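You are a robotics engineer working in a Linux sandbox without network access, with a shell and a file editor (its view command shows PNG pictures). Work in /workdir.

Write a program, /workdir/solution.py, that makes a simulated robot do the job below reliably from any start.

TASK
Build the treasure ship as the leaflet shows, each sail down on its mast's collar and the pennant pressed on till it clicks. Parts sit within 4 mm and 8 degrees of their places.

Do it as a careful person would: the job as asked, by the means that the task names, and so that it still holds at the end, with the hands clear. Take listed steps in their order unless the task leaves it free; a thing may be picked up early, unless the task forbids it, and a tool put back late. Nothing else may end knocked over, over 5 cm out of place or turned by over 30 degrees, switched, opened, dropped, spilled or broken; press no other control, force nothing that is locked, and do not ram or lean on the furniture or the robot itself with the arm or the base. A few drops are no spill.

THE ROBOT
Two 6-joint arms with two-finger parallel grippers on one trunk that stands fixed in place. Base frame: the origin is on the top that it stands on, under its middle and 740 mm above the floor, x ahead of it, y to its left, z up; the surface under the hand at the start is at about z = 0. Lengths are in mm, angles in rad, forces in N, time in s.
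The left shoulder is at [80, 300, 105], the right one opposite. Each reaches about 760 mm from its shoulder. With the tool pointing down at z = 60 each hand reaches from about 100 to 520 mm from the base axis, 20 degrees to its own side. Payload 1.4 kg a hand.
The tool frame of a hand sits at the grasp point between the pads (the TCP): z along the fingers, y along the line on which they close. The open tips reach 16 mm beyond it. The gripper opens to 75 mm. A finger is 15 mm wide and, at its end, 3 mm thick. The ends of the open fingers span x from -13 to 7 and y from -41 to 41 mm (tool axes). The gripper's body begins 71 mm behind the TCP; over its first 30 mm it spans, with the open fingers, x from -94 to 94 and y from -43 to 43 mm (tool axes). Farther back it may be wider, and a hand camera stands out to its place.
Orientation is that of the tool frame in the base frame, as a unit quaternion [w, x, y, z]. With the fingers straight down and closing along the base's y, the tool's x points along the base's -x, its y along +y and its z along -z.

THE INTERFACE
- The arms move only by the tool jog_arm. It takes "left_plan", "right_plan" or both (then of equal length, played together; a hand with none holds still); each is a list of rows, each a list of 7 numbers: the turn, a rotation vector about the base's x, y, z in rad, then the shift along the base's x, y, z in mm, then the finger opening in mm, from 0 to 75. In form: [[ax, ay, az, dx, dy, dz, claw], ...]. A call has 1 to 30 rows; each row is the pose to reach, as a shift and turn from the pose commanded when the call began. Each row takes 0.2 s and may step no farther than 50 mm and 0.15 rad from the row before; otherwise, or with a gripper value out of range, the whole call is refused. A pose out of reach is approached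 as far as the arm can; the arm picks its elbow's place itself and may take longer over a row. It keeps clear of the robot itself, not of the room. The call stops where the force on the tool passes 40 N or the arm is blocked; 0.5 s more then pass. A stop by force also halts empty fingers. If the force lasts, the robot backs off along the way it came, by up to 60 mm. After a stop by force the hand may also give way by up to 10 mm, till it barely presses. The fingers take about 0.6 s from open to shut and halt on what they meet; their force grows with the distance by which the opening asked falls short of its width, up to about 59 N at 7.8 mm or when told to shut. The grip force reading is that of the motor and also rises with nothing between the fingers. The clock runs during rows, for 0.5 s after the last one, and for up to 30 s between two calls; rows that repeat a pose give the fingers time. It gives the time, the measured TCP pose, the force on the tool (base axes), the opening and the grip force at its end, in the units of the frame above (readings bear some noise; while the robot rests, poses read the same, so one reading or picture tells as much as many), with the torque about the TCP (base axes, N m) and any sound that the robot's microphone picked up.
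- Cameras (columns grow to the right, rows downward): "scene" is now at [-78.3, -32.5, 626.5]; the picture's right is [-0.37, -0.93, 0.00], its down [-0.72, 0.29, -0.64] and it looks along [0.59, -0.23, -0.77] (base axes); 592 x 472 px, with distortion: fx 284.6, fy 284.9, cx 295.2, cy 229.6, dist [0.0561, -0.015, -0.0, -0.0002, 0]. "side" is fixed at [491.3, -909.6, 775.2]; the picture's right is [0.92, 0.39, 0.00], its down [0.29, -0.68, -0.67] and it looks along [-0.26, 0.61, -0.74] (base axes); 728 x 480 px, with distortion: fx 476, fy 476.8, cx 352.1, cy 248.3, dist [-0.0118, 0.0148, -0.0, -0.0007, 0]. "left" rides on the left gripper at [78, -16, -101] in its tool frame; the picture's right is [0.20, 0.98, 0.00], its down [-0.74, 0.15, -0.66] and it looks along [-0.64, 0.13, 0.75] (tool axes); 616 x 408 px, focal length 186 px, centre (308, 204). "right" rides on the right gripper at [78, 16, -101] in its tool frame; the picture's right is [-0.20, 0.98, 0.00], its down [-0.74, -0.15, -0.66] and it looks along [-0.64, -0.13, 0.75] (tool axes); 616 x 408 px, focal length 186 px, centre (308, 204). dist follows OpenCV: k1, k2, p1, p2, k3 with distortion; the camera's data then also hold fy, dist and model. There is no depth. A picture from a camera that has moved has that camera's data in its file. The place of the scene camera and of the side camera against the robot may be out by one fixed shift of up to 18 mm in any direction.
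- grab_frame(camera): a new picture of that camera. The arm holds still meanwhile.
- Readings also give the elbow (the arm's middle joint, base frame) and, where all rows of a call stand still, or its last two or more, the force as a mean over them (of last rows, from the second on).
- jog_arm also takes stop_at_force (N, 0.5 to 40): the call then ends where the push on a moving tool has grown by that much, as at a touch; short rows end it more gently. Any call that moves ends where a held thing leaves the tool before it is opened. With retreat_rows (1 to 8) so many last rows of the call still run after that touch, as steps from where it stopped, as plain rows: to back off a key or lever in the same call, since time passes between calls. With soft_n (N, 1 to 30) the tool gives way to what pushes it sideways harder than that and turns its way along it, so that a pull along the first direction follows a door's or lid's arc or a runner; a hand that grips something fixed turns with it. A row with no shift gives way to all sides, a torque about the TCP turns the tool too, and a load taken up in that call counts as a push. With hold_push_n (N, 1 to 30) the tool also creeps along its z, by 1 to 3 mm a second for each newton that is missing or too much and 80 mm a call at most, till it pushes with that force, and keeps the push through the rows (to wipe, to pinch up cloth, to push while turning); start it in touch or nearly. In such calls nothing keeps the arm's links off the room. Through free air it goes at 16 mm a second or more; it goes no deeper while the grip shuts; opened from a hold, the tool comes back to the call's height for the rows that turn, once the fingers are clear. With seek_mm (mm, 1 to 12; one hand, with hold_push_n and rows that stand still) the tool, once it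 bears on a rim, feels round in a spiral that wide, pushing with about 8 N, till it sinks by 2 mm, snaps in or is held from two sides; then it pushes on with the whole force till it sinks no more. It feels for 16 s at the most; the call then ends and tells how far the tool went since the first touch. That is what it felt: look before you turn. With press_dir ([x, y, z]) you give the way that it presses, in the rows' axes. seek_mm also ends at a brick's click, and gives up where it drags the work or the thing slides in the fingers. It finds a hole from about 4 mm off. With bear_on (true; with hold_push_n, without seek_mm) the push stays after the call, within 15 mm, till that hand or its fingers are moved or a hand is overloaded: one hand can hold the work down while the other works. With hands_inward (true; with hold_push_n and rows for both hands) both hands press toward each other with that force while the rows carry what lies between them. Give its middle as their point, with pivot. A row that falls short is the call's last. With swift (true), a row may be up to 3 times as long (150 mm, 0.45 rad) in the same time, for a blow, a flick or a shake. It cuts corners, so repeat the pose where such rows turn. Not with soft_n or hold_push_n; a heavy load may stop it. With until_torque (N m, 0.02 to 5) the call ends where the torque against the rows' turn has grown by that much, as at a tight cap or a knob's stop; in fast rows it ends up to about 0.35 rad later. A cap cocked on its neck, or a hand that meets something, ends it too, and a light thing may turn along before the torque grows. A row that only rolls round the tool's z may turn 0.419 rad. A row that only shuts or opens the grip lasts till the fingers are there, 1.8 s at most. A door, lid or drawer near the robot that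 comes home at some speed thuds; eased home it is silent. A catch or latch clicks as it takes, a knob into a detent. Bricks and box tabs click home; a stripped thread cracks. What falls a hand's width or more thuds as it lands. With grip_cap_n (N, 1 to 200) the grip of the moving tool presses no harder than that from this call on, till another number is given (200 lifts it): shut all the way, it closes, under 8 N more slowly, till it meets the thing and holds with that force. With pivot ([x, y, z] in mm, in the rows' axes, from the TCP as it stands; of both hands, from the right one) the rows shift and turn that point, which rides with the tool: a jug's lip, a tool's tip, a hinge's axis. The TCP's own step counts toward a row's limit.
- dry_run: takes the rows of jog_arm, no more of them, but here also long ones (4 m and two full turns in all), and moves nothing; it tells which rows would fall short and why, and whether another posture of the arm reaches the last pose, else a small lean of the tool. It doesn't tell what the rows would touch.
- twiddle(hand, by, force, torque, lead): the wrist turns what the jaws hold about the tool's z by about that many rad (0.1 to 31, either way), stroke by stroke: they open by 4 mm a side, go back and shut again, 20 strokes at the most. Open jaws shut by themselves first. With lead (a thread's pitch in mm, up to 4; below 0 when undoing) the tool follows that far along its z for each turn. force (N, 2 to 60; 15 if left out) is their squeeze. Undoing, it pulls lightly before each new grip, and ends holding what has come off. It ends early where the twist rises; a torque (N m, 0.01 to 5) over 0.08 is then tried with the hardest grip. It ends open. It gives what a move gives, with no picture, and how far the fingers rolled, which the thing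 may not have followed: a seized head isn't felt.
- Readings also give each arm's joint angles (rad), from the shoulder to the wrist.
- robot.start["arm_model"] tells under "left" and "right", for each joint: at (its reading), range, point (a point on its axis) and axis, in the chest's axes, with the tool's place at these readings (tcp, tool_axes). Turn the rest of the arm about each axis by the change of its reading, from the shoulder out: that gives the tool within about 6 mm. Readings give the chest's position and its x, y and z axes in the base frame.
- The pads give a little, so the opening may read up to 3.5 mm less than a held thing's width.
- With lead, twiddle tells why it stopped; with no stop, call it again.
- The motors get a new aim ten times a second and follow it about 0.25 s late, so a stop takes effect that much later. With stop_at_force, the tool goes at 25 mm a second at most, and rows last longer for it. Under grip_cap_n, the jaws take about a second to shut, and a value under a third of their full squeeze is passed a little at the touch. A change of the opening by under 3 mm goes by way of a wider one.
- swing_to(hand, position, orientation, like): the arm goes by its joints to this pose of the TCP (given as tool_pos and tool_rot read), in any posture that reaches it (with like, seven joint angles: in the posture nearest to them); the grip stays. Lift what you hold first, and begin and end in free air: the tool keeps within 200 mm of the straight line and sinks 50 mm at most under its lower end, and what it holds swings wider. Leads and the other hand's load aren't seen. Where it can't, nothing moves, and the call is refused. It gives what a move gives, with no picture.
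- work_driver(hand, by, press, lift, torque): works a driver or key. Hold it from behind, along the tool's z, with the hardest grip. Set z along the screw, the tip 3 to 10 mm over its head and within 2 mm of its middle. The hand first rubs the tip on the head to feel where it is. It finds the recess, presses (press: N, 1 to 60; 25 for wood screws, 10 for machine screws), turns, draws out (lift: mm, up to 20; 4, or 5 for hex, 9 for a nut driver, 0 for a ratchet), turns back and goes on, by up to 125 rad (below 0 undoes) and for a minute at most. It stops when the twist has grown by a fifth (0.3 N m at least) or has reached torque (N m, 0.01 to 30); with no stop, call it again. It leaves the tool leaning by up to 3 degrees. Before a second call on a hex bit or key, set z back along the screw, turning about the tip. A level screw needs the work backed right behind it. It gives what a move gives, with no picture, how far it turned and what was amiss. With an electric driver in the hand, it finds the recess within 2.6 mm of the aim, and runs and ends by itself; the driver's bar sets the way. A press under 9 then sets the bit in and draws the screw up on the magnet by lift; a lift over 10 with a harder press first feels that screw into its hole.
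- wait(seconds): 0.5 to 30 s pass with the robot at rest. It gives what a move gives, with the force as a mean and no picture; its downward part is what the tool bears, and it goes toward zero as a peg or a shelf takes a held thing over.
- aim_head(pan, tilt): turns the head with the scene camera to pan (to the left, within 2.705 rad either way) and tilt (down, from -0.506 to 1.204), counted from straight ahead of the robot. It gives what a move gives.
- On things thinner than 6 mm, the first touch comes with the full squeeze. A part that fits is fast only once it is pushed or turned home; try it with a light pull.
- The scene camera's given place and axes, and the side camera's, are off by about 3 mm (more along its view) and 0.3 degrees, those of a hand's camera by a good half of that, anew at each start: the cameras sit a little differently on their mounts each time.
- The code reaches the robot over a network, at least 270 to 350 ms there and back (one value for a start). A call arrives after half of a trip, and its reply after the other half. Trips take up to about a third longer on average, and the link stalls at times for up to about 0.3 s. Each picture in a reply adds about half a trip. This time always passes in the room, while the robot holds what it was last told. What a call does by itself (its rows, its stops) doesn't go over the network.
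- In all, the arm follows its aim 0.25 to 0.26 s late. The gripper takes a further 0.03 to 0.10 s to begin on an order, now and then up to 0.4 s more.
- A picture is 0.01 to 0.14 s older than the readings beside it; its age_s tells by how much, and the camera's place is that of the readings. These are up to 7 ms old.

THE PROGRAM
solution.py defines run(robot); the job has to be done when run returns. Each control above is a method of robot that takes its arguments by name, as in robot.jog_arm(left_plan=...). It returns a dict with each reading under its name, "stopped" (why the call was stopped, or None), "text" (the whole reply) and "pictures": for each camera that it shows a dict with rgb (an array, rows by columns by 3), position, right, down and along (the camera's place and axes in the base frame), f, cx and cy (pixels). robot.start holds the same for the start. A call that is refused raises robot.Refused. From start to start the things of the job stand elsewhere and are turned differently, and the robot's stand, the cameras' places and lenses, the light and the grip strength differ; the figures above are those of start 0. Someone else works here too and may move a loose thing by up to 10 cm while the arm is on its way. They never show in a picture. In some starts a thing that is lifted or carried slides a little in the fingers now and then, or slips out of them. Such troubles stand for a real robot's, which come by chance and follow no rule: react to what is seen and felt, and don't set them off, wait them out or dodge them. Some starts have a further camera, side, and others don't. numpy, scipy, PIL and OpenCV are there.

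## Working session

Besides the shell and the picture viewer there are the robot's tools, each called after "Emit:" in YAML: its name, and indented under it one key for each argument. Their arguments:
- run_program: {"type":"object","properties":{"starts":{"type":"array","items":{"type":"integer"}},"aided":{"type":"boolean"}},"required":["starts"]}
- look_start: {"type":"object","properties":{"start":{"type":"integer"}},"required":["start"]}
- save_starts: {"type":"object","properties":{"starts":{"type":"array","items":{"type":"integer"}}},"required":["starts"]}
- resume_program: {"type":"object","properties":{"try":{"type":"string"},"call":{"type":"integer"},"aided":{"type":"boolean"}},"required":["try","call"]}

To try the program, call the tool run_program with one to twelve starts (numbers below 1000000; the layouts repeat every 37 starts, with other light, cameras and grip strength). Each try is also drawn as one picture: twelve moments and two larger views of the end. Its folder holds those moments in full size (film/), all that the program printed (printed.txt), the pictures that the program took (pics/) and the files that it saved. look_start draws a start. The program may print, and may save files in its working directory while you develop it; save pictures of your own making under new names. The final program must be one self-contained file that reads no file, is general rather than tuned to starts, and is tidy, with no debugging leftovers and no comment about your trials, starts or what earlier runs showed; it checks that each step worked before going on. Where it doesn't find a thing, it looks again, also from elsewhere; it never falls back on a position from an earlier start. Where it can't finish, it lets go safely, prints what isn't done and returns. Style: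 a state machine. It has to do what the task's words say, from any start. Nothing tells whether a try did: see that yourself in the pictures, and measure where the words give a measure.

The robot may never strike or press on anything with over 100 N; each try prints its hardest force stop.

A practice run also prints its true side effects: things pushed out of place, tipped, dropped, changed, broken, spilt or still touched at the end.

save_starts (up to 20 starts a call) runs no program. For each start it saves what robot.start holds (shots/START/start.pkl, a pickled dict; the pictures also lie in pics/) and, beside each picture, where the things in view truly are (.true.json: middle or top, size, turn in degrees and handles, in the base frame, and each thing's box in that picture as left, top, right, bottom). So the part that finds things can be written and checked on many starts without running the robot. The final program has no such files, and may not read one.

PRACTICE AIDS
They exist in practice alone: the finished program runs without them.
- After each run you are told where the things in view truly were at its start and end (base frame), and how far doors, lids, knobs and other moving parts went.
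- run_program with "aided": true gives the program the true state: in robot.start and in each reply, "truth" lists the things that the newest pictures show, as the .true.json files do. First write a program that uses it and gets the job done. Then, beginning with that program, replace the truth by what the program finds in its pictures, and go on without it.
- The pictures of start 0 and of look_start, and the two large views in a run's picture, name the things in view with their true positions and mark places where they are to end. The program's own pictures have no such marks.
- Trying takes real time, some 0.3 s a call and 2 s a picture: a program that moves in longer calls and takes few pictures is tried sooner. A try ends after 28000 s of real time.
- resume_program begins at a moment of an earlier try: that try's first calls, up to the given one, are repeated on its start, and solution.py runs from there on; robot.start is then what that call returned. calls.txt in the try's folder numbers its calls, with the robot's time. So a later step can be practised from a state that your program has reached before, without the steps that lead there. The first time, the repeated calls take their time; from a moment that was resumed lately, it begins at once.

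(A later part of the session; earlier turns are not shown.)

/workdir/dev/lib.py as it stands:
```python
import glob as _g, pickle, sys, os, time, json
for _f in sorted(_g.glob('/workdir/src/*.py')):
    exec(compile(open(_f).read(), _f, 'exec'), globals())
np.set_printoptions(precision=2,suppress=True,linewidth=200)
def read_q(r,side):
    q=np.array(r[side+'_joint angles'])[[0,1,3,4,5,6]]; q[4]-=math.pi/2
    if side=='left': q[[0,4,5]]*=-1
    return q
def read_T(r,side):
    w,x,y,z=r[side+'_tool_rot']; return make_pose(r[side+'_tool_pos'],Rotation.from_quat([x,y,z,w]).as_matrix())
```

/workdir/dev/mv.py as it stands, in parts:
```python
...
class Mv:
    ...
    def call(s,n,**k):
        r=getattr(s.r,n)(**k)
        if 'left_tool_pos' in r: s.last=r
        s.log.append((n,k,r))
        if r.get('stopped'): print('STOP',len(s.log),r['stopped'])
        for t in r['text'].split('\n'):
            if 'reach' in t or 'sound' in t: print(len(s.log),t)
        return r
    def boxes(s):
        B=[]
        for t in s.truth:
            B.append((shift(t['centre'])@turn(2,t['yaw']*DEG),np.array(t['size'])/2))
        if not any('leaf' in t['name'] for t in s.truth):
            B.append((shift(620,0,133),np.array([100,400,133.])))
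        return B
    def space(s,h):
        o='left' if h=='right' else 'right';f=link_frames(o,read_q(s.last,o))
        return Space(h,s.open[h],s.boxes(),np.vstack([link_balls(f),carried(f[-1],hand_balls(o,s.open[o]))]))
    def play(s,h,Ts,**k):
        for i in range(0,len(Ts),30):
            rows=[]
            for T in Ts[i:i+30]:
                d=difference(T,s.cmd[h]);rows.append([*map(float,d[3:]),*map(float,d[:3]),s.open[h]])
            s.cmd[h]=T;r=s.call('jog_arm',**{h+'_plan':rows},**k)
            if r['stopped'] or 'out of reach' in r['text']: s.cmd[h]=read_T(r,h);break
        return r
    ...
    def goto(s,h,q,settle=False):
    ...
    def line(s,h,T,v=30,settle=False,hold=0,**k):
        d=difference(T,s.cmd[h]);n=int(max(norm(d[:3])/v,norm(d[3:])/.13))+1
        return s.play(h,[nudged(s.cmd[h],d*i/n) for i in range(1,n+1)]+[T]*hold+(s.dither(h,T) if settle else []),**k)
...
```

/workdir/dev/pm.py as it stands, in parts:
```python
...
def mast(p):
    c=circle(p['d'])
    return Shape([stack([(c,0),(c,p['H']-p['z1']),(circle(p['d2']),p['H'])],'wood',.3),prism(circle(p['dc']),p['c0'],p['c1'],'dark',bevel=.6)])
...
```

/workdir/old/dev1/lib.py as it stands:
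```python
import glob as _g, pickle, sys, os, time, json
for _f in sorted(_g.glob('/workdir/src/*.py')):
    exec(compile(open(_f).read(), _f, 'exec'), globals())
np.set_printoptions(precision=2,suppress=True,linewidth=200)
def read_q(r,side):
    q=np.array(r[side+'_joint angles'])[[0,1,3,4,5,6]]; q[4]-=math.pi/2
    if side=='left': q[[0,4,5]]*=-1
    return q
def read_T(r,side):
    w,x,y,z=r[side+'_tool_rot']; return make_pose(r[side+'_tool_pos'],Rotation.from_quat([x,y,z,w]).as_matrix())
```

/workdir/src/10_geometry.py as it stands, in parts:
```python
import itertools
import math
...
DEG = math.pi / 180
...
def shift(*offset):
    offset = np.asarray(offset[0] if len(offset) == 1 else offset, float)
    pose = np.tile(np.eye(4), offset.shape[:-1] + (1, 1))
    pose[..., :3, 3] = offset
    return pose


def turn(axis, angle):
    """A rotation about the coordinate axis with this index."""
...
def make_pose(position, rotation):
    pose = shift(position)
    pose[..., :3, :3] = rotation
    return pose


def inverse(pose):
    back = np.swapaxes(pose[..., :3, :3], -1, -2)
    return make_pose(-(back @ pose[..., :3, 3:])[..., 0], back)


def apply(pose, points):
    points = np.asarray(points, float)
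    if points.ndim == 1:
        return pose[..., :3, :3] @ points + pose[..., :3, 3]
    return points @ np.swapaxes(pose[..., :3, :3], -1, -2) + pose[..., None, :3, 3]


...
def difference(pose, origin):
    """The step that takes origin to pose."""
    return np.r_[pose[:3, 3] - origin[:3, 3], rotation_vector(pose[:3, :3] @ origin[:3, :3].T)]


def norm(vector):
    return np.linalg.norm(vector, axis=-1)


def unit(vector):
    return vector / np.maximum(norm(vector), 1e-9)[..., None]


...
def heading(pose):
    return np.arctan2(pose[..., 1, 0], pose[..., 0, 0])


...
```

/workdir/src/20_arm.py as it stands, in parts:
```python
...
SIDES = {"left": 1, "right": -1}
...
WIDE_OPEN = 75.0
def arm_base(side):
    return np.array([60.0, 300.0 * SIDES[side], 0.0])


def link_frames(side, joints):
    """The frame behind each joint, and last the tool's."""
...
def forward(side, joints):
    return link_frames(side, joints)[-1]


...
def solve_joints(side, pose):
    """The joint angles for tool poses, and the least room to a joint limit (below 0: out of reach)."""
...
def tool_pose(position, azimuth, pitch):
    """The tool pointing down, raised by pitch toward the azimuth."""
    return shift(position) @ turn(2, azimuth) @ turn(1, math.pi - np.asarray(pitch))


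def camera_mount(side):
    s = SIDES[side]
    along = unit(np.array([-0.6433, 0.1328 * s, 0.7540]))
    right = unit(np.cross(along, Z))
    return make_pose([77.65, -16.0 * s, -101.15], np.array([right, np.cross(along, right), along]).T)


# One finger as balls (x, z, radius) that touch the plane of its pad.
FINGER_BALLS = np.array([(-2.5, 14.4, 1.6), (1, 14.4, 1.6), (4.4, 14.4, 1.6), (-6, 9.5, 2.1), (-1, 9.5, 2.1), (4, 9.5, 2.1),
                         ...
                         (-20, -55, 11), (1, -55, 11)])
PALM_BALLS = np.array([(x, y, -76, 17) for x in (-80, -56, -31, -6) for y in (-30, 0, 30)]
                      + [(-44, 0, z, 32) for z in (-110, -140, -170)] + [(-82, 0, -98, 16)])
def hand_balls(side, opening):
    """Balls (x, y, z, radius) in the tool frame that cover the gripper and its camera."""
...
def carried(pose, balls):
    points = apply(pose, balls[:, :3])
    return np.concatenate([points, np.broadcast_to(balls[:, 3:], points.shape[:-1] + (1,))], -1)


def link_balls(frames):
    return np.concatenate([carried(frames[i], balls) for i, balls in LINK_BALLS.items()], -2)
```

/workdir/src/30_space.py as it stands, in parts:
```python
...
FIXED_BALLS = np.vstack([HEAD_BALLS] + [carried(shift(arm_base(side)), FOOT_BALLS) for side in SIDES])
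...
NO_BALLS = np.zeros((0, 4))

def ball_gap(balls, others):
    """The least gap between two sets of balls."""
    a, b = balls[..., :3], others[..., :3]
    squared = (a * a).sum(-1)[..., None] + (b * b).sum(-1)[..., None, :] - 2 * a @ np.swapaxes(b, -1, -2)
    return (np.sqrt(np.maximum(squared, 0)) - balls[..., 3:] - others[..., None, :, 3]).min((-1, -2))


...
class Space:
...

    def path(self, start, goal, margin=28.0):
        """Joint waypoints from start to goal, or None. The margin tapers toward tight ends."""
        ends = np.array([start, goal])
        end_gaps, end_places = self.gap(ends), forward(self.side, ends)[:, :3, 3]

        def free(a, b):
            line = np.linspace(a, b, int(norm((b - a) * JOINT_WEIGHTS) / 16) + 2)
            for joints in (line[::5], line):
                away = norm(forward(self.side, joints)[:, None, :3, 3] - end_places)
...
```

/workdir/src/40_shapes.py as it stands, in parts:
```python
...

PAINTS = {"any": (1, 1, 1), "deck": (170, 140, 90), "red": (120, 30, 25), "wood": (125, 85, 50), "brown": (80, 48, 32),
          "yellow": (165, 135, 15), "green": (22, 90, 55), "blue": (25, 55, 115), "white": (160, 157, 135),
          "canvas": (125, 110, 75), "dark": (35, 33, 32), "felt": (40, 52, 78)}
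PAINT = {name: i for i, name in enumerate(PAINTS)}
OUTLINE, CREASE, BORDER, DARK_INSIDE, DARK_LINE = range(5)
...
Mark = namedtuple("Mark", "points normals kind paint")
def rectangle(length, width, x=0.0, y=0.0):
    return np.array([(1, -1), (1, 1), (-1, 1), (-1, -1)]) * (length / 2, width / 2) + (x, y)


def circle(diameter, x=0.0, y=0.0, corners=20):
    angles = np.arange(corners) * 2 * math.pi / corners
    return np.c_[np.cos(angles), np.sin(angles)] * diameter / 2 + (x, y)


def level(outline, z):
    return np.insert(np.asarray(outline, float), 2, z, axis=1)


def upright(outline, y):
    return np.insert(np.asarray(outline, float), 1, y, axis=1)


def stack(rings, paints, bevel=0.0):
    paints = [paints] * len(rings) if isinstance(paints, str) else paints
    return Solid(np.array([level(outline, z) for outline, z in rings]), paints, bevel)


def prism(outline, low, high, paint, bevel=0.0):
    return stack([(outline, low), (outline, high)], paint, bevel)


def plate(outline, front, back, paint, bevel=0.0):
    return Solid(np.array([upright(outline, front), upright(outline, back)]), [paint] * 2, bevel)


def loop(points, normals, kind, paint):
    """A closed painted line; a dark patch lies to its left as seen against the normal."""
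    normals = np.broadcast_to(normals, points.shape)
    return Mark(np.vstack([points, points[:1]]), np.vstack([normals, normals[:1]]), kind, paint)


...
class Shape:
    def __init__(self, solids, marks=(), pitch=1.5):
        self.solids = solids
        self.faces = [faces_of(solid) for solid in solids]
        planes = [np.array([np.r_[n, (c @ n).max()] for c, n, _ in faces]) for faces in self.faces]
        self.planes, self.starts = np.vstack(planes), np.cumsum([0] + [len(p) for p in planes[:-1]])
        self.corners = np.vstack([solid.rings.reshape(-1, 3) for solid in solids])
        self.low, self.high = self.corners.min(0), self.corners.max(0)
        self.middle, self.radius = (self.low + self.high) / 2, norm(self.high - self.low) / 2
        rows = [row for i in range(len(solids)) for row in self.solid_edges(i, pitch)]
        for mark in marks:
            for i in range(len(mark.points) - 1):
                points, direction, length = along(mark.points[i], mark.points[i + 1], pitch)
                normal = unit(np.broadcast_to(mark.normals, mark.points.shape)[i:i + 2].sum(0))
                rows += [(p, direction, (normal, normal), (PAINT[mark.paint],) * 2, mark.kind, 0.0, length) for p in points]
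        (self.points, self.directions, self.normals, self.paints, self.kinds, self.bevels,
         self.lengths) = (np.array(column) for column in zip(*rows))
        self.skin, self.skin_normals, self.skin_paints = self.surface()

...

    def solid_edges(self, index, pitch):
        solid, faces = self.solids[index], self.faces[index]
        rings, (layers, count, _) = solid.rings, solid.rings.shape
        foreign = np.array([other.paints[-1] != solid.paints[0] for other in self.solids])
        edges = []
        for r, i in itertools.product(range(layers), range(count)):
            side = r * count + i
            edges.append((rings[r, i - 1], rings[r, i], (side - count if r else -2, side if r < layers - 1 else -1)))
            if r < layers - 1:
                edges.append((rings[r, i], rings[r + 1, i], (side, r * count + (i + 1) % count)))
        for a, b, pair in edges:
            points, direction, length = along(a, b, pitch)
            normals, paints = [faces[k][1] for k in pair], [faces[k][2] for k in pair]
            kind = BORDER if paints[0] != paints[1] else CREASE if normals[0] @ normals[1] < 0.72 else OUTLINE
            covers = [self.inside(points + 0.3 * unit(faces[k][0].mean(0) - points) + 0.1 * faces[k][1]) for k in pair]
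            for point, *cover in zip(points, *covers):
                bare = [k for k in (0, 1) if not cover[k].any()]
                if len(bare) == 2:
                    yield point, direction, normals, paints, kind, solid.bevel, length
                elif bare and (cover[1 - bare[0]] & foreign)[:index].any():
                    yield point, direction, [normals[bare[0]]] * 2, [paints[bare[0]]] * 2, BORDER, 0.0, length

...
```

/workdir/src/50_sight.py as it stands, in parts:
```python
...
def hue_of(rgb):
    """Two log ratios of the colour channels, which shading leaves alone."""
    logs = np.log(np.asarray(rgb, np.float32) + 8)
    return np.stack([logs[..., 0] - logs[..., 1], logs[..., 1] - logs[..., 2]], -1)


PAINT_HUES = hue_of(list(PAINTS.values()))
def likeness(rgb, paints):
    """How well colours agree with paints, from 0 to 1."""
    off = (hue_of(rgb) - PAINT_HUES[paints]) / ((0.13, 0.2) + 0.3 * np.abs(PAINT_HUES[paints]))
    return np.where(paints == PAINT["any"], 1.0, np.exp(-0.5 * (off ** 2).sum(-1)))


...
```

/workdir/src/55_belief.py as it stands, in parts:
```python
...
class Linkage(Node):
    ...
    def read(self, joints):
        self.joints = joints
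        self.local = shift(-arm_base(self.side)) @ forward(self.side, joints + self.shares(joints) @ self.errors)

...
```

View /workdir/tmp/a.png

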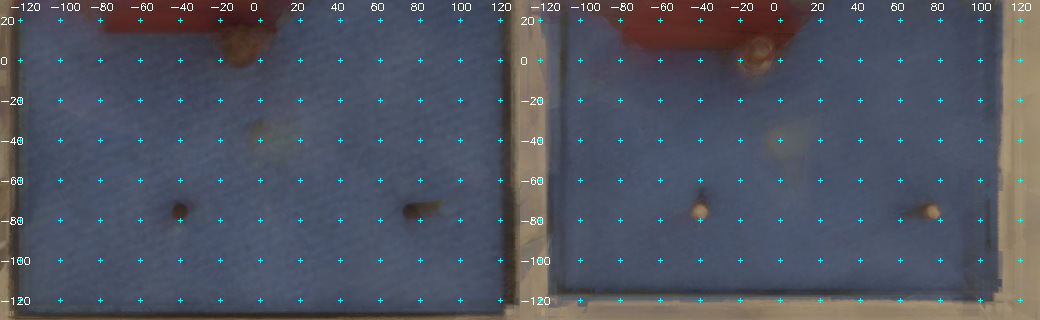

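```bash
cd /workdir; python - <<'E'
s=open('src/40_shapes.py').read()
a=s.index('PAINTS = ');b=s.index('PAINT = {')
s=s[:a]+'''PAINTS = {"any": (90, 90, 90), "deck": (150, 126, 85), "red": (95, 30, 25), "wood": (78, 55, 35), "brown": (56, 37, 22),
          "yellow": (140, 117, 33), "green": (38, 85, 62), "blue": (21, 41, 80), "white": (130, 128, 106),
          "canvas": (96, 85, 64), "dark": (37, 27, 20), "felt": (40, 52, 76)}
'''+s[b:]
s=s.replace('''    def solid_edges(self''','''    def distance(self, points):
        """How far points are from the shape at least."""
        by_faces = np.maximum.reduceat(points @ self.planes[:, :3].T - self.planes[:, 3], self.starts, axis=1)
        beyond = np.maximum(self.boxes[:, 0] - points[:, None], points[:, None] - self.boxes[:, 1])
        return np.where(by_faces > 0, np.maximum(by_faces, norm(np.maximum(beyond, 0))), by_faces).min(1)

    def solid_edges(self''')
s=s.replace('''        self.low, self.high = self''','''        self.boxes = np.array([(solid.rings.min((0, 1)), solid.rings.max((0, 1))) for solid in solids])
        self.low, self.high = self''')
open('src/40_shapes.py','w').write(s)
s=open('src/50_sight.py').read()
s=s.replace('''    off = (hue_of(rgb) - PAINT_HUES[paints]) / ((0.13, 0.2) + 0.3 * np.abs(PAINT_HUES[paints]))
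''','''    seen, pure = hue_of(rgb), PAINT_HUES[paints]
    faded = pure * np.clip((seen * pure).sum(-1) / ((pure * pure).sum(-1) + 1e-6), 0.6, 1.2)[..., None]
    off = (seen - faded) / ((0.11, 0.15) + 0.12 * norm(pure)[..., None])
''')
open('src/50_sight.py','w').write(s)
s=open('src/20_arm.py').read()
a=s.index('# One finger as balls');b=s.index('PALM_BALLS')
s=s[:a]+'''# A finger's sections, from its root to its tip: z, the x of its slanted edge, the y of its inner and outer face.
FINGER = np.array([(-53, -66.3, 3.5, 24.2), (-11.5, -28.6, 0.8, 7.4), (15, -6, 0.1, 2.7)])
FINGER_EDGE = 6.2


def finger_section(z):
    return np.interp(z, FINGER[:, 0], FINGER[:, 1]), np.interp(z, FINGER[:, 0], FINGER[:, 3])


def finger_balls():
    """One finger as balls (x, z, radius) that touch the plane of its pad."""
    for z in (14.4, 9.5, 3, -5, -15, -27, -41, -55):
        edge, thickness = finger_section(z)
        for x in np.linspace(edge + thickness / 2, FINGER_EDGE - thickness / 2, 3 if z > 5 else 4):
            yield x, z, thickness / 2


FINGER_BALLS = np.array(list(finger_balls()) + [(-80, -57, 12)])
'''+s[b:]
open('src/20_arm.py','w').write(s)
s=open('src/30_space.py').read()
a=s.index('def ball_gap');b=s.index('    def path(')
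s=s[:a]+'''def ball_gaps(balls, others):
    """For each ball, its gap to the nearest of the others."""
    a, b = balls[..., :3], others[..., :3]
    squared = (a * a).sum(-1)[..., None] + (b * b).sum(-1)[..., None, :] - 2 * a @ np.swapaxes(b, -1, -2)
    return (np.sqrt(np.maximum(squared, 0)) - others[..., None, :, 3]).min(-1) - balls[..., 3]


def shape_gaps(balls, obstacles):
    """For each ball, its gap to the table and to obstacles, each a shape and its pose; 45 mm at most."""
    centres, radii = balls[..., :3].reshape(-1, 3), balls[..., 3].ravel()
    gaps = np.minimum(centres[:, 2] - radii, 45.0)
    for shape, pose in obstacles:
        corners, near = apply(pose, shape.corners), np.arange(len(gaps))
        for axis in (2, 1, 0):
            place, reach = centres[near, axis], radii[near] + gaps[near]
            near = near[(place - reach < corners[:, axis].max()) & (place + reach > corners[:, axis].min())]
        if len(near):
            gaps[near] = np.minimum(gaps[near], shape.distance(apply(inverse(pose), centres[near])) - radii[near])
    return gaps.reshape(balls.shape[:-1])


class Space:
    """What one arm, with its gripper and what that holds, has to keep clear of."""

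    def __init__(self, side, hand, obstacles, other_arm=NO_BALLS):
        self.side, self.hand, self.obstacles = side, hand, obstacles
        self.others = np.vstack([FIXED_BALLS, other_arm])
        own_foot = norm(self.others[:, :2] - arm_base(side)[:2]) < 25
        self.beyond_foot = self.others[~own_foot]

    def gaps(self, joints):
        """The gap of each ball of the hand, then of the links."""
        frames = link_frames(self.side, joints)
        hand, links = carried(frames[-1], self.hand), link_balls(frames)
        to_robot = np.minimum(ball_gaps(hand, self.others) - 5, ball_gaps(hand, links[..., :5, :]))
        return np.concatenate([np.minimum(shape_gaps(hand, self.obstacles), to_robot),
                               np.minimum(shape_gaps(links, self.obstacles), ball_gaps(links, self.beyond_foot)) - 5], -1)

    def gap(self, joints):
        return self.gaps(joints).min(-1)

'''+s[b:]
open('src/30_space.py','w').write(s)
E
cat > src/45_parts.py <<'E'
# --------------------------------------------------------------------------
# The kit. A part's frame lies under the axis along which it goes in, x toward the bow.
# --------------------------------------------------------------------------

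DECK, TRAY_FLOOR = 40.0, 8.0
SLOT_X, MIZZEN_X, CABIN_X, CHEST_X, MAIN_X, BARREL_X, FORE_X = -127.85, -105.8, -68.75, -13.8, 20.25, 54.25, 94.25
Pinch = namedtuple("Pinch", "point axis width cost")


class Kind:
    """A sort of thing: its shape, in how many turns about z it looks alike, and where it can be pinched."""

    ROUND = 24

    def __init__(self, name, shape, folds=1, pinches=()):
        self.name, self.shape, self.folds, self.pinches = name, shape, folds, pinches
        self.symmetries = turn(2, np.arange(folds) * 2 * math.pi / folds)
        cells = np.unique(np.round(np.vstack([shape.corners, shape.skin]) / 14), axis=0, return_index=True)[1]
        self.balls = np.insert(np.vstack([shape.corners, shape.skin])[cells], 3, 6.0, axis=1)

    @functools.cached_property
    def rests(self):
        """The poses in which it can lie on the floor at the origin, the upright one first."""
        bodies = [ConvexHull(solid.rings.reshape(-1, 3)) for solid in self.shape.solids]
        centre = np.average([body.points.mean(0) for body in bodies], axis=0, weights=[body.volume for body in bodies])
        planes = ConvexHull(self.shape.corners - centre).equations
        downs = [-Z]
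        for *down, offset in planes:
            beside = (planes[:, :3] @ down < 0.9999) & (planes[:, :3] @ down > 0)
            slant = np.sqrt(1 - (planes[beside, :3] @ down) ** 2)
            footing = ((planes[beside, :3] @ down * offset - planes[beside, 3]) / slant).min(initial=9)
            if footing > 0.5 and ((self.symmetries[:, :3, :3] @ down) @ np.transpose(downs)).max() < 0.93:
                downs.append(np.array(down))
        poses = [turn(1, math.acos(-np.clip(d[2], -1, 1))) @ turn(2, -math.atan2(d[1], d[0] + 1e-9)) for d in downs]
        return [shift(*-apply(pose, self.shape.middle)[:2], -apply(pose, self.shape.corners)[:, 2].min()) @ pose for pose in poses]


def hull_kind():
    half = [(-140.4, 26.9), (-105.2, 37.6), (-45.4, 42.6), (44, 41.5), (94.2, 30.4), (129.3, 15.7)]
    outline = np.array([(x, -y) for x, y in half] + half[::-1])
    body = stack([(outline * (0.88, 0.8), 0), (outline, 15.3), (outline, 29.3), (outline, DECK)], ["any", "brown", "red", "deck"], 1.0)
    bow = stack([([(110.5, -22.8), (128.6, -17.2), (128.6, 17.2), (110.5, 22.8)], DECK), (rectangle(7.9, 27.8, 137.2), 58.2)], "red")
    pins = [prism(circle(5.9, CABIN_X, y, 12), DECK, DECK + 7.4, "wood", 0.6) for y in (-14, 14)]
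    holes = [rectangle(12, 7.7, SLOT_X), circle(9.7, MIZZEN_X), rectangle(30, 42.1, CHEST_X), circle(11.5, MAIN_X),
             circle(22.4, BARREL_X, 20), circle(22.4, BARREL_X, -20), circle(9.7, FORE_X)]
    return Kind("hull", Shape([body, bow] + pins, [loop(level(hole, DECK), Z, DARK_INSIDE, "deck") for hole in holes], 2.0))


def barrel_kind():
    rim = circle(19.8)
    hoops = [loop(level(rim, z), level(unit(rim), 0), DARK_LINE, "wood") for z in (5.6, 11.6, 17.6, 23.6)]
    return Kind("barrel", Shape([prism(rim, 0, 29.5, "wood", 1.5)], hoops), Kind.ROUND,
                [Pinch((0, 0, 22), Y, 20, 0), Pinch((0, 0, 16), Y, 20, 0)])


def chest_kind():
    arc = [(13.9, 19.4), (12.1, 23.6), (7, 27)]
    lid = plate(arc + [(0, 28.2)] + [(-x, z) for x, z in arc[::-1]], -20, 20, "yellow", 0.8)
    return Kind("chest", Shape([prism(rectangle(27.8, 39.9), 0, 19.4, "brown", 0.3), lid]), 2,
                [Pinch((0, 0, 19), Y, 40, 0), Pinch((0, 0, 16), X, 28, 1.5), Pinch((0, 0, 10), X, 28, 0)]
                + [Pinch((0, y, 13), X, 28, 1.5) for y in (-10, 10)])


def cabin_kind():
    marks = [loop(level(rectangle(27.2, 37), 26.5), Z, BORDER, "white")]
    for quarter in range(4):
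        wall, (half, places) = turn(2, quarter * math.pi / 2), ((26.1, (-9, 9)), (21, (-13, 0, 13)))[quarter % 2]
        marks += [loop(apply(wall, upright(rectangle(8.8, 7.9, x, 13.8), -half)), apply(wall, -Y), DARK_INSIDE, "white") for x in places]
    return Kind("cabin", Shape([prism(rectangle(42, 52.2), 0, 26.5, "white", 0.35)], marks), 2,
                [Pinch((0, 0, 16), X, 42, 0), Pinch((0, 0, 16), Y, 52, 0.2)])


def roof_kind():
    eave = rectangle(47.9, 55.9)
    solids = [prism(rectangle(25, 35), 0, 7.7, "green", 0.8), stack([(eave, 7.7), (eave, 13.7), (rectangle(3, 28.3), 26)], "green", 0.7)]
    return Kind("roof", Shape(solids), 2, [Pinch((0, 0, 11), X, 48, 0), Pinch((0, 0, 11), Y, 56, 0.3)])


def rudder_kind():
    pieces = [rectangle(30.7, 21.7, -7.35, 44.75), rectangle(9.4, 17.7, 0, 25.05),
              [(-35, 0), (-15.2, 0), (-15.2, 38.2), (-22.7, 38.2), (-35, 28.3)]]
    pinches = [Pinch((x, 0, z), Y, 6, cost) for x, z, cost in ((-6, 46, 0), (-16, 46, 0.3), (1, 49, 0.4), (-26, 24, 1), (-25, 9, 1))]
    return Kind("rudder", Shape([plate(piece, -3, 3, "blue", 0.85) for piece in pieces]), 1,
                pinches + [Pinch((-7.35, 0, 47), X, 30.7, 1), Pinch((-25.1, 0, 8), X, 19.8, 2)])


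def mast_kind(name, diameter, collar, length):
    shaft, tip = circle(diameter - 0.2), circle(diameter - 3.3)
    solids = [stack([(tip, 0), (shaft, 3.5), (shaft, length - 3.8), (tip, length - 0.3)], "wood", 0.3),
              prism(circle(diameter + 6.5), collar - 4, collar - 0.1, "dark", 0.6)]
    heights = [collar - 25] + list(np.linspace(collar + 20, length - 8, 4))
    return Kind(name, Shape(solids), Kind.ROUND, [Pinch((0, 0, z), Y, diameter, abs(z - collar - 20) / 60) for z in heights])


def sail_kind(name, paint, mast, fore, aft, height):
    outline = np.array([(fore / aft, 0), (fore / aft, 0.8), (-0.45, 1), (-0.85, 0.8), (-1, 0.42), (-0.94, 0)]) * (aft, height)
    ring, back, upper = mast + 8, mast / 2 + 6.45, 0.62 * height
    solids, marks = [plate(outline, back - 2.85, back, paint, 0.4)], []
    for z in (0, upper):
        solids.append(prism(circle(ring), z, z + 9.8, "wood", 0.3))
        marks.append(loop(level(circle(mast + 0.7), z + 9.8), Z, BORDER, "any"))
    for i, (length, rise) in enumerate(((0.91, 0.055), (0.94, 0.117), (0.91, 0.187), (0.84, 0.264), (0.63, 0.349))):
        seam = np.array([(0, 0), (-length * (fore + aft), length * rise * height)]) + (fore - 1, (0.131 + 0.137 * i) * height)
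        marks += [Mark(upright(seam, back - 2.85), -Y, DARK_LINE, paint), Mark(upright(seam, back), Y, DARK_LINE, paint)]
    pinches = [Pinch((-u * aft, back - 1.45, v * height), Y, 3, 0) for u, v in ((0.5, 0.82), (0.72, 0.68), (0.78, 0.42), (0.5, 0.55))]
    pinches += [Pinch((0, (back - ring / 2) / 2, upper + 5), Y, back + ring / 2, 0.5), Pinch((0, 0, upper + 5), X, ring, 2.5)]
    return Kind(name, Shape(solids, marks), 1, pinches)


def pennant_kind():
    cap = stack([(circle(15.9), 0), (circle(15.9), 21.9), (circle(10), 26.1)], "yellow", 0.55)
    flag = plate([(-7, 9.2), (-7, 23.8), (-34, 17.1)], -1, 1, "yellow")
    pinches = [Pinch((0, 0, 15), turn(2, a * DEG)[:3, 1], 16, 0) for a in range(-45, 46, 15)]
    return Kind("pennant", Shape([cap, flag], pitch=1.0), 1, pinches + [Pinch((0, 0, 4), X, 16, 2)])


def tray_kind(name, fittings):
    rims = [prism(rectangle(250, 5, 0, y), 0, 13.6, "deck") for y in (-127.5, 127.5)]
    rims += [prism(rectangle(5, 259.8, x), 0.1, 13.5, "deck") for x in (-122.4, 122.4)]
    fittings = [prism(outline, TRAY_FLOOR, top, "wood", 0.5) for outline, top in fittings]
    return Kind(name, Shape([prism(rectangle(249, 259), 0.5, TRAY_FLOOR, "felt")] + rims + fittings, pitch=3.0))


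def leaflet_kind():
    board = stack([(rectangle(421, 4, 0, -95), 5), (rectangle(421, 4, 0, 90), 269)], "white")
    return Kind("leaflet", Shape([board], pitch=5.0))


@functools.lru_cache(maxsize=None)
def gripper_shape(opening):
    """The gripper as its camera sees it; only the outlines of the fingers count as edges."""
    solids = [prism(rectangle(106, 110, -42), -90, -48, "any"), prism(rectangle(66, 66, -44), -200, -90, "any")]
    for sign in (1, -1):
        rings = [(np.array([(x, inner), (FINGER_EDGE, inner), (FINGER_EDGE, outer), (x, outer)]) * (1, sign) + (0, sign * opening / 2), z)
                 for z, x, inner, outer in FINGER]
        solids += [stack(rings[:2], "any"), stack(rings[1:], "any")]
    shape = Shape(solids, pitch=2.5)
    shape.lengths *= (shape.points[:, 2] > -38) & ((np.abs(shape.directions[:, 2]) > 0.1) | (shape.points[:, 2] > 14))
    shape.kinds[:] = OUTLINE
    return shape


HULL, BARREL, CHEST, CABIN, ROOF = hull_kind(), barrel_kind(), chest_kind(), cabin_kind(), roof_kind()
RUDDER, PENNANT, LEAFLET = rudder_kind(), pennant_kind(), leaflet_kind()
SHORT_MAST, TALL_MAST = mast_kind("short mast", 8, 66, 146), mast_kind("tall mast", 10, 84, 200)
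SMALL_SAIL = sail_kind("small sail", "canvas", 8, 12.9, 45.8, 74)
LARGE_SAIL = sail_kind("large sail", "red", 10, 17.9, 72.1, 100)
RIGGING_TRAY = tray_kind("rigging tray", [(rectangle(180, 30, 0, 85), 25.8)]
                         + [(circle(7, x, y, 10), 23) for x, y in ((-10, 5), (-40, -75), (75, -75))])
CARGO_TRAY = tray_kind("cargo tray", [(rectangle(50, 22, -65, 70), 23.5)])

# A step of the leaflet: the part, the step whose part bears it (None: the hull), its seat on that,
# and the heights over the seat at which something of it enters a hole or goes over a mast.
Step = namedtuple("Step", "name kind bearer seat entries")
STEPS = (Step("port barrel", BARREL, None, (BARREL_X, 20, DECK - 10), (10,)),
         Step("starboard barrel", BARREL, None, (BARREL_X, -20, DECK - 10), (10,)),
         Step("chest", CHEST, None, (CHEST_X, 0, DECK - 10), (10,)),
         Step("cabin", CABIN, None, (CABIN_X, 0, DECK), (8,)),
         Step("roof", ROOF, "cabin", (0, 0, 20), (8,)),
         Step("rudder", RUDDER, None, (SLOT_X, 0, DECK - 34), (34, 18)),
         Step("aft mast", SHORT_MAST, None, (MIZZEN_X, 0, DECK - 20), (20,)),
         Step("tall mast", TALL_MAST, None, (MAIN_X, 0, DECK - 20), (20,)),
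         Step("fore mast", SHORT_MAST, None, (FORE_X, 0, DECK - 20), (20,)),
         Step("aft sail", SMALL_SAIL, "aft mast", (0, 0, 66), (80, 34)),
         Step("fore sail", SMALL_SAIL, "fore mast", (0, 0, 66), (80, 34)),
         Step("large sail", LARGE_SAIL, "tall mast", (0, 0, 84), (116, 54)),
         Step("pennant", PENNANT, "tall mast", (0, 0, 186), (14,)))
E
sed -i 's/^import itertools/import functools\nimport itertools/' src/10_geometry.py
cat > src/60_grasps.py <<'E'
# --------------------------------------------------------------------------
# Grasps, and what it costs to use them at a pose.
# --------------------------------------------------------------------------

STAND_OFF, LIFT, HOVER = 40.0, 35.0, 14.0
Grasps = namedtuple("Grasps", "poses widths costs")


@functools.lru_cache(maxsize=None)
def grasps_of(kind):
    """Tool poses in the part's frame: from all round each pinch, wherever the fingers meet nothing else of it."""
    found = []
    points = np.vstack([kind.shape.points, kind.shape.skin])
    for pinch, sign, depth in itertools.product(kind.pinches, (1, -1), (3.0, 10.0)):
        closing = sign * np.asarray(pinch.axis)
        from_above = make_pose(pinch.point, np.transpose([np.cross(closing, -Z), closing, -Z]))
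        poses = from_above @ turn(1, np.arange(24) * 15 * DEG) @ shift(4 - 0.25 * depth, 0, -depth)
        x, y, z = np.moveaxis(apply(inverse(poses), points), -1, 0)
        in_finger = (np.abs(y) > pinch.width / 2 + 0.5) & (z < 18) & (x < FINGER_EDGE + 3) & (x > finger_section(z)[0] - 3)
        free = ~(in_finger | (z < -44)).any(1)
        found += [(pose, pinch.width, pinch.cost + 0.06 * depth) for pose in poses[free]]
    return Grasps(*(np.array(column) for column in zip(*found)))


def opening_for(width, play):
    return min(WIDE_OPEN, width + 2 * play)


def grasp_costs(side, kind, pose, obstacles, rise, play, watched=None):
    """For each grasp of a part at a pose, its cost and the tool's pose.

    The hand has to get there along its fingers and to rise from there; the camera should see the watched point.
    """
    grasps = grasps_of(kind)
    tools = pose @ kind.symmetries @ grasps.poses[:, None]
    stages = np.array([tools, tools @ shift(0, 0, -STAND_OFF), shift(0, 0, rise / 2) @ tools, shift(0, 0, rise) @ tools])
    joints, room = solve_joints(side, stages)
    room, swing = room.min(0), np.abs(joints - joints[0]).max((0, -1))
    costs = np.full(room.shape, np.inf)
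    for width in np.unique(grasps.widths):
        tried = (room > 0.1) & (swing < 0.9) & (grasps.widths == width)[:, None] & (tools[..., 2, 2] < 0.3)
        space = Space(side, hand_balls(side, opening_for(width, play)), obstacles)
        if tried.any():
            tried[tried] = space.gap(joints[0, tried]) > 1.0
        if tried.any():
            gaps = space.gaps(joints[:, tried]).min(0)
            slim = np.flatnonzero(space.hand[:, 3] < 5)
            tips, body = gaps[:, slim].min(1), np.delete(gaps, slim, axis=1).min(1)
            costs[tried] = np.where((tips > 1) & (body > 3), 3 / np.maximum(tips, 1) + 14 / np.maximum(body, 1), np.inf)
    costs += 0.25 / np.maximum(room, 0.1) + 1.5 * (1 + tools[..., 2, 2]) + 0.4 * joints[0, ..., 4] ** 2 + grasps.costs[:, None]
    if watched is not None:
        local = apply(inverse(stages[-1] @ camera_mount(side)), watched)
        costs += np.clip(6 * (np.abs(local[..., 1]) / np.maximum(local[..., 2], 1) - 0.9), 0, 3)
    rows, best = np.arange(len(costs)), costs.argmin(1)
    return costs[rows, best], tools[rows, best]
E
cat > dev/lay.py <<'E'
from lib import *
import glob
KN={'ship hull':(HULL,0,0),'short mast':(SHORT_MAST,0,0),'tall mast':(TALL_MAST,0,0),'small sail':(SMALL_SAIL,16.5,-1.2),'large sail':(LARGE_SAIL,27.1,-.95),'ship cabin':(CABIN,0,0),'cabin roof':(ROOF,0,0),'treasure chest':(CHEST,0,0),'barrel':(BARREL,0,0),'rudder':(RUDDER,13.5,0),'masthead pennant':(PENNANT,13.2,0),'ship rigging tray':(RIGGING_TRAY,0,0),'ship cargo tray':(CARGO_TRAY,0,0),'treasure ship leaflet':(LEAFLET,0,0)}
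def tp(t):
    k,x,y=KN[t['name']];return k,shift(t['centre'][0],t['centre'][1],t['foot_top_z'][0])@turn(2,t['yaw']*DEG)@shift(x,y,0)
def complete(T):
    L=[tp(t) for t in T];d=dict(L)
    if LEAFLET not in d: L.append((LEAFLET,shift(600,d[HULL][1,3]+20,0)@turn(2,-math.pi/2)))
    if RIGGING_TRAY not in d: L.append((RIGGING_TRAY,d[LARGE_SAIL]@shift(10,-5,-8)))
    if CARGO_TRAY not in d and RUDDER in d: L.append((CARGO_TRAY,d[RUDDER]@shift(44.5,-70,-8)))
    return L
def rawtruth(i):
    T={}
    for f in glob.glob(f'/workdir/shots/{i}/pics/*.true.json'):
        J=json.load(open(f));J=J if isinstance(J,list) else J['things']
        for t in J: T[t['name'],tuple(t['centre'])]=t
    return list(T.values())
def layout(i): return complete(rawtruth(i))
E
cat > tmp/feas.py <<'E'
import sys,time; sys.path.insert(0,'/workdir/dev');t0=time.time()
from lay import *
print('load',time.time()-t0)
for k in dict.fromkeys(s.kind for s in STEPS): print(k.name,len(grasps_of(k).poses),len(k.balls),[np.round(-r[2,:3],1).tolist() for r in k.rests])
print([s.name[:8] for s in STEPS])
for i in range(37):
    L=layout(i);H=dict(L)[HULL];seat={None:H};out=[];t0=time.time()
    for s in STEPS:
        S=seat[s.name]=seat[s.bearer]@shift(s.seat);best=(np.inf,None);info=''
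        for j,(k,P) in enumerate(L):
            if k is not s.kind or any(P is v for v in seat.values()): continue
            ob=[(a.shape,b) for a,b in L if b is not P];pk={};pl={}
            for h in SIDES:
                pk[h]=grasp_costs(h,k,P,ob,LIFT,7)[0];pl[h]=grasp_costs(h,k,S,ob,s.entries[0]+HOVER,4,apply(S,[0,0,s.entries[0]]))[0]
                c=(pk[h]+pl[h]).min()
                if c<=best[0]: best=(c,j,h)
            info='['+''.join(h[0] for h in SIDES if pk[h].min()<99)+'>'+''.join(h[0] for h in SIDES if pl[h].min()<99)+']'
        if best[1] is None: out.append('?');L.append((s.kind,S));continue
        L[best[1]]=(s.kind,S);out.append('%s%.0f'%(best[2][0],best[0]) if best[0]<99 else info)
    print(i,np.round(H[:2,3]),round(heading(H)/DEG),' '.join(out),'%.0fs'%(time.time()-t0),flush=True)
E
OMP_NUM_THREADS=1 python tmp/feas.py
```

```text
load 0.8669040203094482
barrel 192 15 [[-0.0, -0.0, -1.0], [1.0, -0.2, -0.0], [0.0, -0.0, 1.0]]
chest 480 26 [[-0.0, -0.0, -1.0], [0.0, 1.0, -0.0], [1.0, -0.0, -0.0], [0.2, -0.0, 1.0], [0.6, -0.0, 0.8]]
cabin 192 66 [[-0.0, -0.0, -1.0], [1.0, -0.0, -0.0], [0.0, -1.0, -0.0], [0.0, -0.0, 1.0]]
roof 192 38 [[-0.0, -0.0, -1.0], [0.5, -0.0, 0.9], [0.0, -0.0, 1.0]]
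rudder 444 20 [[-0.0, -0.0, -1.0], [0.0, -0.0, 1.0], [1.0, -0.0, -0.2], [0.0, 1.0, -0.0], [0.6, -0.0, -0.8], [0.0, -1.0, -0.0], [-0.9, -0.0, 0.4]]
short mast 280 19 [[-0.0, -0.0, -1.0], [0.9, -0.5, 0.0], [0.0, -0.0, 1.0]]
tall mast 214 19 [[-0.0, -0.0, -1.0], [0.9, -0.5, 0.0], [0.0, -0.0, 1.0]]
small sail 245 44 [[-0.0, -0.0, -1.0], [-0.3, -0.9, -0.0], [0.0, 1.0, -0.0]]
large sail 210 66 [[-0.0, -0.0, -1.0], [-0.2, -1.0, -0.0], [0.0, 1.0, -0.0]]
pennant 299 16 [[-0.0, -0.0, -1.0], [-0.5, -0.1, -0.8], [1.0, 0.2, -0.0], [0.9, -0.5, -0.0], [0.0, -0.0, 1.0]]
['port bar', 'starboar', 'chest', 'cabin', 'roof', 'rudder', 'aft mast', 'tall mas', 'fore mas', 'aft sail', 'fore sai', 'large sa', 'pennant']
0 [ 320. -186.] -92 r4 r4 r5 r4 l5 l5 r3 r5 r3 l4 [r>] [r>l] r7 7s
1 [282.   8.] 177 l4 l4 l6 l4 l5 l5 r3 r5 r3 [r>] [lr>] [lr>lr] [r>lr] 8s
2 [ 303. -211.] -88 r4 r4 [lr>r] l4 r4 l4 r3 r5 r3 l3 [r>] [r>l] [r>l] 7s
3 [314.  37.] 90 l4 l4 l5 l4 l7 l5 l3 r5 r3 [r>r] [r>l] [r>lr] [lr>lr] 7s
4 [342.   8.] -102 l4 r5 r5 l4 l5 l5 r3 r5 r3 [r>] [lr>r] [r>lr] [>lr] 8s
5 [274.  66.] -87 r4 l4 l5 l4 l4 l5 l3 r5 r3 [lr>] l6 r8 r6 6s
6 [301. 215.] 82 l4 l5 l5 l4 l5 l5 r3 r6 l3 r8 [lr>] [lr>r] [lr>r] 6s
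7 [338.  31.] -89 r4 l5 l5 [l>lr] l4 l5 r3 r5 r3 l7 [lr>r] [r>lr] [lr>lr] 5s
8 [381. -78.] -96 r4 l4 r5 r4 [>lr] l5 r3 r5 r3 [r>l] [r>r] [r>lr] [r>lr] 5s
9 [357. 112.] -89 l4 l4 l6 l4 l4 l5 l3 r5 r3 [lr>] [r>r] r7 r5 5s
10 [326.  48.] 122 l4 l4 l5 l6 r5 l5 l3 r5 r3 [lr>] [lr>l] [lr>l] [>lr] 5s
11 [335.  25.] -85 l4 l4 l5 l4 l5 l5 r3 r5 r3 l7 r6 [lr>lr] [r>lr] 6s
12 [238.  49.] -23 l4 l4 l5 l4 l5 l6 r3 r5 r3 [r>l] [lr>l] l7 [lr>l] 5s
13 [232.  23.] -117 l4 l4 l5 l4 l5 l4 r3 r5 r3 [lr>] r6 [lr>lr] r5 6s
14 [323.   6.] -84 l4 l4 l5 l4 l5 l5 r3 r5 r3 l5 [lr>r] [r>lr] r5 5s
15 [236.  57.] 170 l4 l4 l5 l4 l5 l4 l3 r5 r3 [lr>] [lr>] [lr>l] [lr>lr] 5s
16 [ 299. -116.] 158 l4 l4 l6 r4 r5 [lr>lr] r3 r5 r3 [lr>] [r>l] [r>l] r6 5s
17 [246. -78.] 118 l4 l5 r5 l5 r5 l6 r3 r5 r3 [lr>] [r>l] [r>l] [r>lr] 5s
18 [ 319. -105.] 152 r4 l4 l6 l10 r4 [lr>lr] r3 r5 r3 [r>] [r>l] [lr>l] [>lr] 5s
19 [361. -84.] -100 l4 l4 r5 l4 l6 l5 r3 r5 r3 l6 [r>r] [r>lr] [r>lr] 5s
20 [285. -19.] 18 l4 l4 l5 l4 l4 l5 r3 r5 r3 r7 [r>r] [lr>r] [r>lr] 6s
21 [354.  19.] -85 r4 l4 l5 l4 l4 l5 r3 r5 r3 [>l] [r>r] l6 [lr>lr] 6s
22 [254. -64.] 173 l4 l4 r5 r4 r4 l6 r3 r5 r3 [lr>] [r>] [lr>l] r6 6s
23 [ 332. -117.] -148 l4 l4 [l>r] l4 l5 [lr>r] r3 r5 r3 [r>] [r>r] [r>lr] r5 5s
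24 [ 293. -153.] 145 l4 l4 r5 r5 r6 r7 r3 r5 r3 [r>] [r>l] [r>l] [r>lr] 5s
25 [355. -95.] 48 l4 r4 [l>r] r4 r5 [lr>lr] r3 r5 r4 r6 [r>r] r6 r5 6s
26 [ 252. -103.] 1 l4 r4 l6 l5 l4 l5 r3 r5 r3 [lr>] r6 [r>] [r>lr] 5s
27 [310. -67.] -6 r4 r4 [lr>lr] l4 l5 l5 l3 r5 r3 [r>l] r8 [r>lr] [r>lr] 5s
28 [213. -59.] -146 r4 l4 r5 l6 l4 l5 r3 r5 r3 [r>] [lr>r] [lr>lr] [>r] 6s
29 [ 286. -258.] 178 r4 r4 r5 r4 r5 r7 r3 r5 r4 [>] [r>] [r>lr] r6 4s
30 [ 322. -174.] -21 r4 r4 [lr>r] r4 r5 l5 r3 r5 r3 [r>l] [>r] [r>l] r6 5s
31 [175.  54.] -107 l4 l4 l5 l4 l5 l5 r3 r5 r3 [lr>] [lr>lr] r7 l5 5s
32 [217. -19.] -154 l4 l4 [l>lr] l4 l6 l5 r3 r5 ? [lr>] [lr>r] [lr>lr] r5 4s
33 [220.  75.] -33 l4 l5 l5 l4 l5 l7 r3 r5 r3 [lr>l] [lr>l] [lr>lr] [r>lr] 5s
34 [331. -88.] 178 l4 l4 r6 r4 [>lr] r6 r3 r5 r3 [r>] [lr>lr] [r>lr] [>lr] 6s
35 [291. 107.] -6 l4 l4 l5 l4 l9 l7 r3 r5 r3 [r>] [lr>l] l4 [lr>lr] 5s
36 [350. -45.] -96 l4 l5 l5 l4 l6 l5 r3 r5 r3 [r>l] [lr>r] [r>lr] [>lr] 5s
```

```bash
cd /workdir; python - <<'E'
s=open('dev/mv.py').read()
a=s.index('    def boxes');b=s.index('    def play')
s=s[:a]+'''    def space(s,h):
        o='left' if h=='right' else 'right';f=link_frames(o,read_q(s.last,o))
        return Space(h,hand_balls(h,s.open[h]),[(k.shape,p) for k,p in complete(s.truth)],np.vstack([link_balls(f),carried(f[-1],hand_balls(o,s.open[o]))]))
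'''+s[b:]
s=s.replace('from lib import *','from lay import *')
open('dev/mv.py','w').write(s)
E
cat > solution.py <<'E'
import sys; sys.path.insert(0,'/workdir/dev')
from mv import *
def run(robot):
    m=Mv(robot);h='left';db=np.array([6,13,-14,10,6,7])*1e-3;R={}
    for T in (tool_pose([330,400,110],0,.1),tool_pose([380,330,260],.5,.8),tool_pose([450,450,120],-.5,.4),tool_pose([250,380,130],1.2,.2)):
        q=solve_joints(h,T)[0];m.goto(h,q,True)
        for name in('plain','ff',1.2,1.6,2.,'ff1','short'):
            m.line(h,T,settle=True);m.call('wait',seconds=.5);A=read_T(m.last,h);R.setdefault('bias',[]).append(difference(A,T)[:3])
            Q=solve_joints(h,shift(np.outer(np.linspace(0,-10,9)[1:],Z))@T)[0];e=Q[-1].copy();alt=(-1.)**np.arange(8)[:,None]
            if name=='ff': Q=Q+np.abs(db)*np.sign(e-q)*.9;e=Q[-1]
            elif name=='ff1': f=np.abs(db)*np.sign(e-q)*.4;Q=Q+f+alt*db*.8;e=e+f
            elif name=='short': Q=np.vstack([Q[1::2],[e]*4])+alt*db*np.linspace(2.2,.8,8)[:,None]
            elif name!='plain': Q=Q+alt*db*name
            m.play(h,list(forward(h,np.vstack([Q,e]))))
            R.setdefault(name,[]).append(difference(read_T(m.last,h),shift(0,0,-10)@A)[:3])
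    for k in R: print(k,np.round(R[k][::7] if k=='bias' else R[k],1).tolist())
    print(np.std(np.reshape(R['bias'],(4,7,3)),1).mean(0))
E
```

```text
(no output)
```

Emit:
run_program:
  starts: [14,20]
  aided: true

```text
start 14: the program ran to its end; ended at 213 s after 89 calls; force stops 0; side effects: none; picture: runs/012_start14/film.png
truly, at the start (base frame, mm): ship hull middle [323.0, 6.0, 29.0], turned -84.0 degrees; short mast middle [410.0, -215.0, 81.0], turned -90.0 degrees; small sail middle [214.0, 45.0, 37.0], turned 0.0 degrees; tall mast middle [410.0, -285.0, 108.0], turned -90.0 degrees; large sail middle [331.0, -248.0, 58.0], turned -90.0 degrees; short mast middle [410.0, -355.0, 81.0], turned -90.0 degrees; small sail middle [200.0, -74.0, 37.0], turned 114.0 degrees; ship cabin middle [450.0, 8.0, 14.0], turned 36.0 degrees; cabin roof middle [127.0, 124.0, 13.0], turned 151.0 degrees; treasure chest middle [245.0, 362.0, 23.0], turned -43.0 degrees; barrel middle [536.0, 500.0, 15.0], turned 175.0 degrees; barrel middle [438.0, 344.0, 23.0], turned 43.0 degrees; rudder middle [404.0, 368.0, 36.0], turned -89.0 degrees; masthead pennant middle [403.0, -493.0, 13.0], turned -169.0 degrees; ship rigging tray middle [325.0, -285.0, 13.0], turned -90.0 degrees; ship cargo tray middle [335.0, 308.0, 12.0], turned -89.0 degrees
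truly, at the end (base frame, mm): ship hull middle [323.0, 6.0, 29.0], turned -84.0 degrees; short mast middle [410.0, -215.0, 81.0], turned -90.0 degrees; small sail middle [214.0, 45.0, 37.0], turned 0.0 degrees; tall mast middle [410.0, -285.0, 108.0], turned -90.0 degrees; large sail middle [331.0, -248.0, 58.0], turned -90.0 degrees; short mast middle [410.0, -355.0, 81.0], turned -90.0 degrees; small sail middle [200.0, -74.0, 37.0], turned 114.0 degrees; ship cabin middle [450.0, 8.0, 14.0], turned 36.0 degrees; cabin roof middle [127.0, 124.0, 13.0], turned 151.0 degrees; treasure chest middle [245.0, 362.0, 23.0], turned -43.0 degrees; barrel middle [536.0, 500.0, 15.0], turned 175.0 degrees; barrel middle [438.0, 344.0, 23.0], turned 43.0 degrees; rudder middle [404.0, 368.0, 36.0], turned -89.0 degrees; masthead pennant middle [403.0, -493.0, 13.0], turned -169.0 degrees; ship rigging tray middle [325.0, -285.0, 13.0], turned -90.0 degrees; ship cargo tray middle [335.0, 308.0, 12.0], turned -89.0 degrees
bias [[0.8, 0.3, -1.4], [0.6, 0.1, -2.2], [0.0, 0.1, -1.2], [0.3, -0.2, -0.5]]
plain [[-0.9, -0.3, 3.2], [-0.6, -0.3, 1.4], [-0.5, 0.2, 0.4], [0.0, 0.3, 2.5]]
ff [[-1.0, -0.8, -1.2], [-0.6, 0.2, -0.4], [-0.8, -1.0, -1.5], [-1.0, 0.0, 1.1]]
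1.2 [[1.2, 0.5, 2.2], [-1.0, 0.6, 0.7], [0.0, -0.3, 0.3], [-0.5, -0.8, 0.3]]
1.6 [[-0.6, 0.8, 0.3], [-0.7, -0.7, 0.8], [-0.8, 0.5, 0.0], [-0.1, 0.0, -0.2]]
2.0 [[0.9, 0.0, 0.5], [-1.0, 0.7, 1.1], [0.2, 0.6, -1.0], [-0.6, 0.2, -1.3]]
ff1 [[-0.9, 0.3, -0.6], [-0.7, -0.1, -0.6], [-0.6, -0.2, -1.7], [-0.5, -0.5, 1.3]]
short [[0.3, -0.2, 0.7], [0.2, -0.2, 1.0], [-0.5, 0.1, 1.0], [0.8, -0.5, 0.7]]
[0.36 0.25 0.41]

start 20: the program ran to its end; ended at 210 s after 89 calls; force stops 0; side effects: none; picture: runs/012_start20/film.png
truly, at the start (base frame, mm): ship hull middle [285.0, -19.0, 29.0], turned 18.0 degrees; short mast middle [420.0, -209.0, 81.0], turned -94.0 degrees; small sail middle [365.0, -361.0, 45.0], turned -91.0 degrees; tall mast middle [416.0, -279.0, 108.0], turned -94.0 degrees; large sail middle [339.0, -236.0, 58.0], turned -94.0 degrees; short mast middle [411.0, -348.0, 81.0], turned -94.0 degrees; small sail middle [83.0, -115.0, 37.0], turned -143.0 degrees; ship cabin middle [251.0, 291.0, 22.0], turned 45.0 degrees; cabin roof middle [260.0, 142.0, 13.0], turned -78.0 degrees; treasure chest middle [394.0, 122.0, 15.0], turned 6.0 degrees; barrel middle [230.0, 384.0, 23.0], turned -54.0 degrees; barrel middle [195.0, 121.0, 15.0], turned 129.0 degrees; rudder middle [395.0, 383.0, 36.0], turned -90.0 degrees; masthead pennant middle [279.0, -275.0, 21.0], turned 8.0 degrees; ship rigging tray middle [331.0, -273.0, 13.0], turned -94.0 degrees; ship cargo tray middle [325.0, 325.0, 12.0], turned -90.0 degrees
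truly, at the end (base frame, mm): ship hull middle [285.0, -19.0, 29.0], turned 18.0 degrees; short mast middle [420.0, -209.0, 81.0], turned -94.0 degrees; small sail middle [365.0, -361.0, 45.0], turned -91.0 degrees; tall mast middle [416.0, -279.0, 108.0], turned -94.0 degrees; large sail middle [339.0, -236.0, 58.0], turned -94.0 degrees; short mast middle [411.0, -348.0, 81.0], turned -94.0 degrees; small sail middle [83.0, -115.0, 37.0], turned -143.0 degrees; ship cabin middle [251.0, 291.0, 22.0], turned 45.0 degrees; cabin roof middle [260.0, 142.0, 13.0], turned -78.0 degrees; treasure chest middle [394.0, 122.0, 15.0], turned 6.0 degrees; barrel middle [230.0, 384.0, 23.0], turned -54.0 degrees; barrel middle [195.0, 121.0, 15.0], turned 129.0 degrees; rudder middle [395.0, 383.0, 36.0], turned -90.0 degrees; masthead pennant middle [279.0, -275.0, 21.0], turned 8.0 degrees; ship rigging tray middle [331.0, -273.0, 13.0], turned -94.0 degrees; ship cargo tray middle [325.0, 325.0, 12.0], turned -90.0 degrees
bias [[-1.5, -0.2, -1.7], [-0.3, 0.0, -1.5], [-0.2, -0.1, -1.0], [-0.2, 0.2, -0.1]]
plain [[2.1, 0.8, 4.0], [0.9, -0.7, 0.6], [0.6, 0.3, 1.8], [0.1, -0.6, 1.4]]
ff [[-0.6, 0.1, -0.3], [-2.0, 0.3, -0.3], [0.2, -0.4, -1.3], [-0.3, 0.1, 0.6]]
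1.2 [[0.8, 0.5, 1.6], [-0.2, -0.5, 0.2], [-1.3, -1.0, -1.6], [0.3, 0.2, 0.2]]
1.6 [[0.4, 1.3, 1.1], [-1.1, 0.1, -0.9], [0.1, 0.0, -2.5], [0.1, -0.4, -0.8]]
2.0 [[0.0, -0.1, -0.4], [-0.9, 0.1, 1.1], [0.0, 1.1, -1.3], [0.3, 0.7, 0.4]]
ff1 [[-0.1, 0.1, -0.5], [-1.2, -0.1, -0.2], [0.5, 1.0, 1.5], [-1.8, -0.2, 1.6]]
short [[-0.2, -1.1, -0.2], [0.5, -0.2, -0.5], [0.0, 0.1, -0.3], [-0.1, -0.2, 1.6]]
[0.43 0.33 0.39]
```

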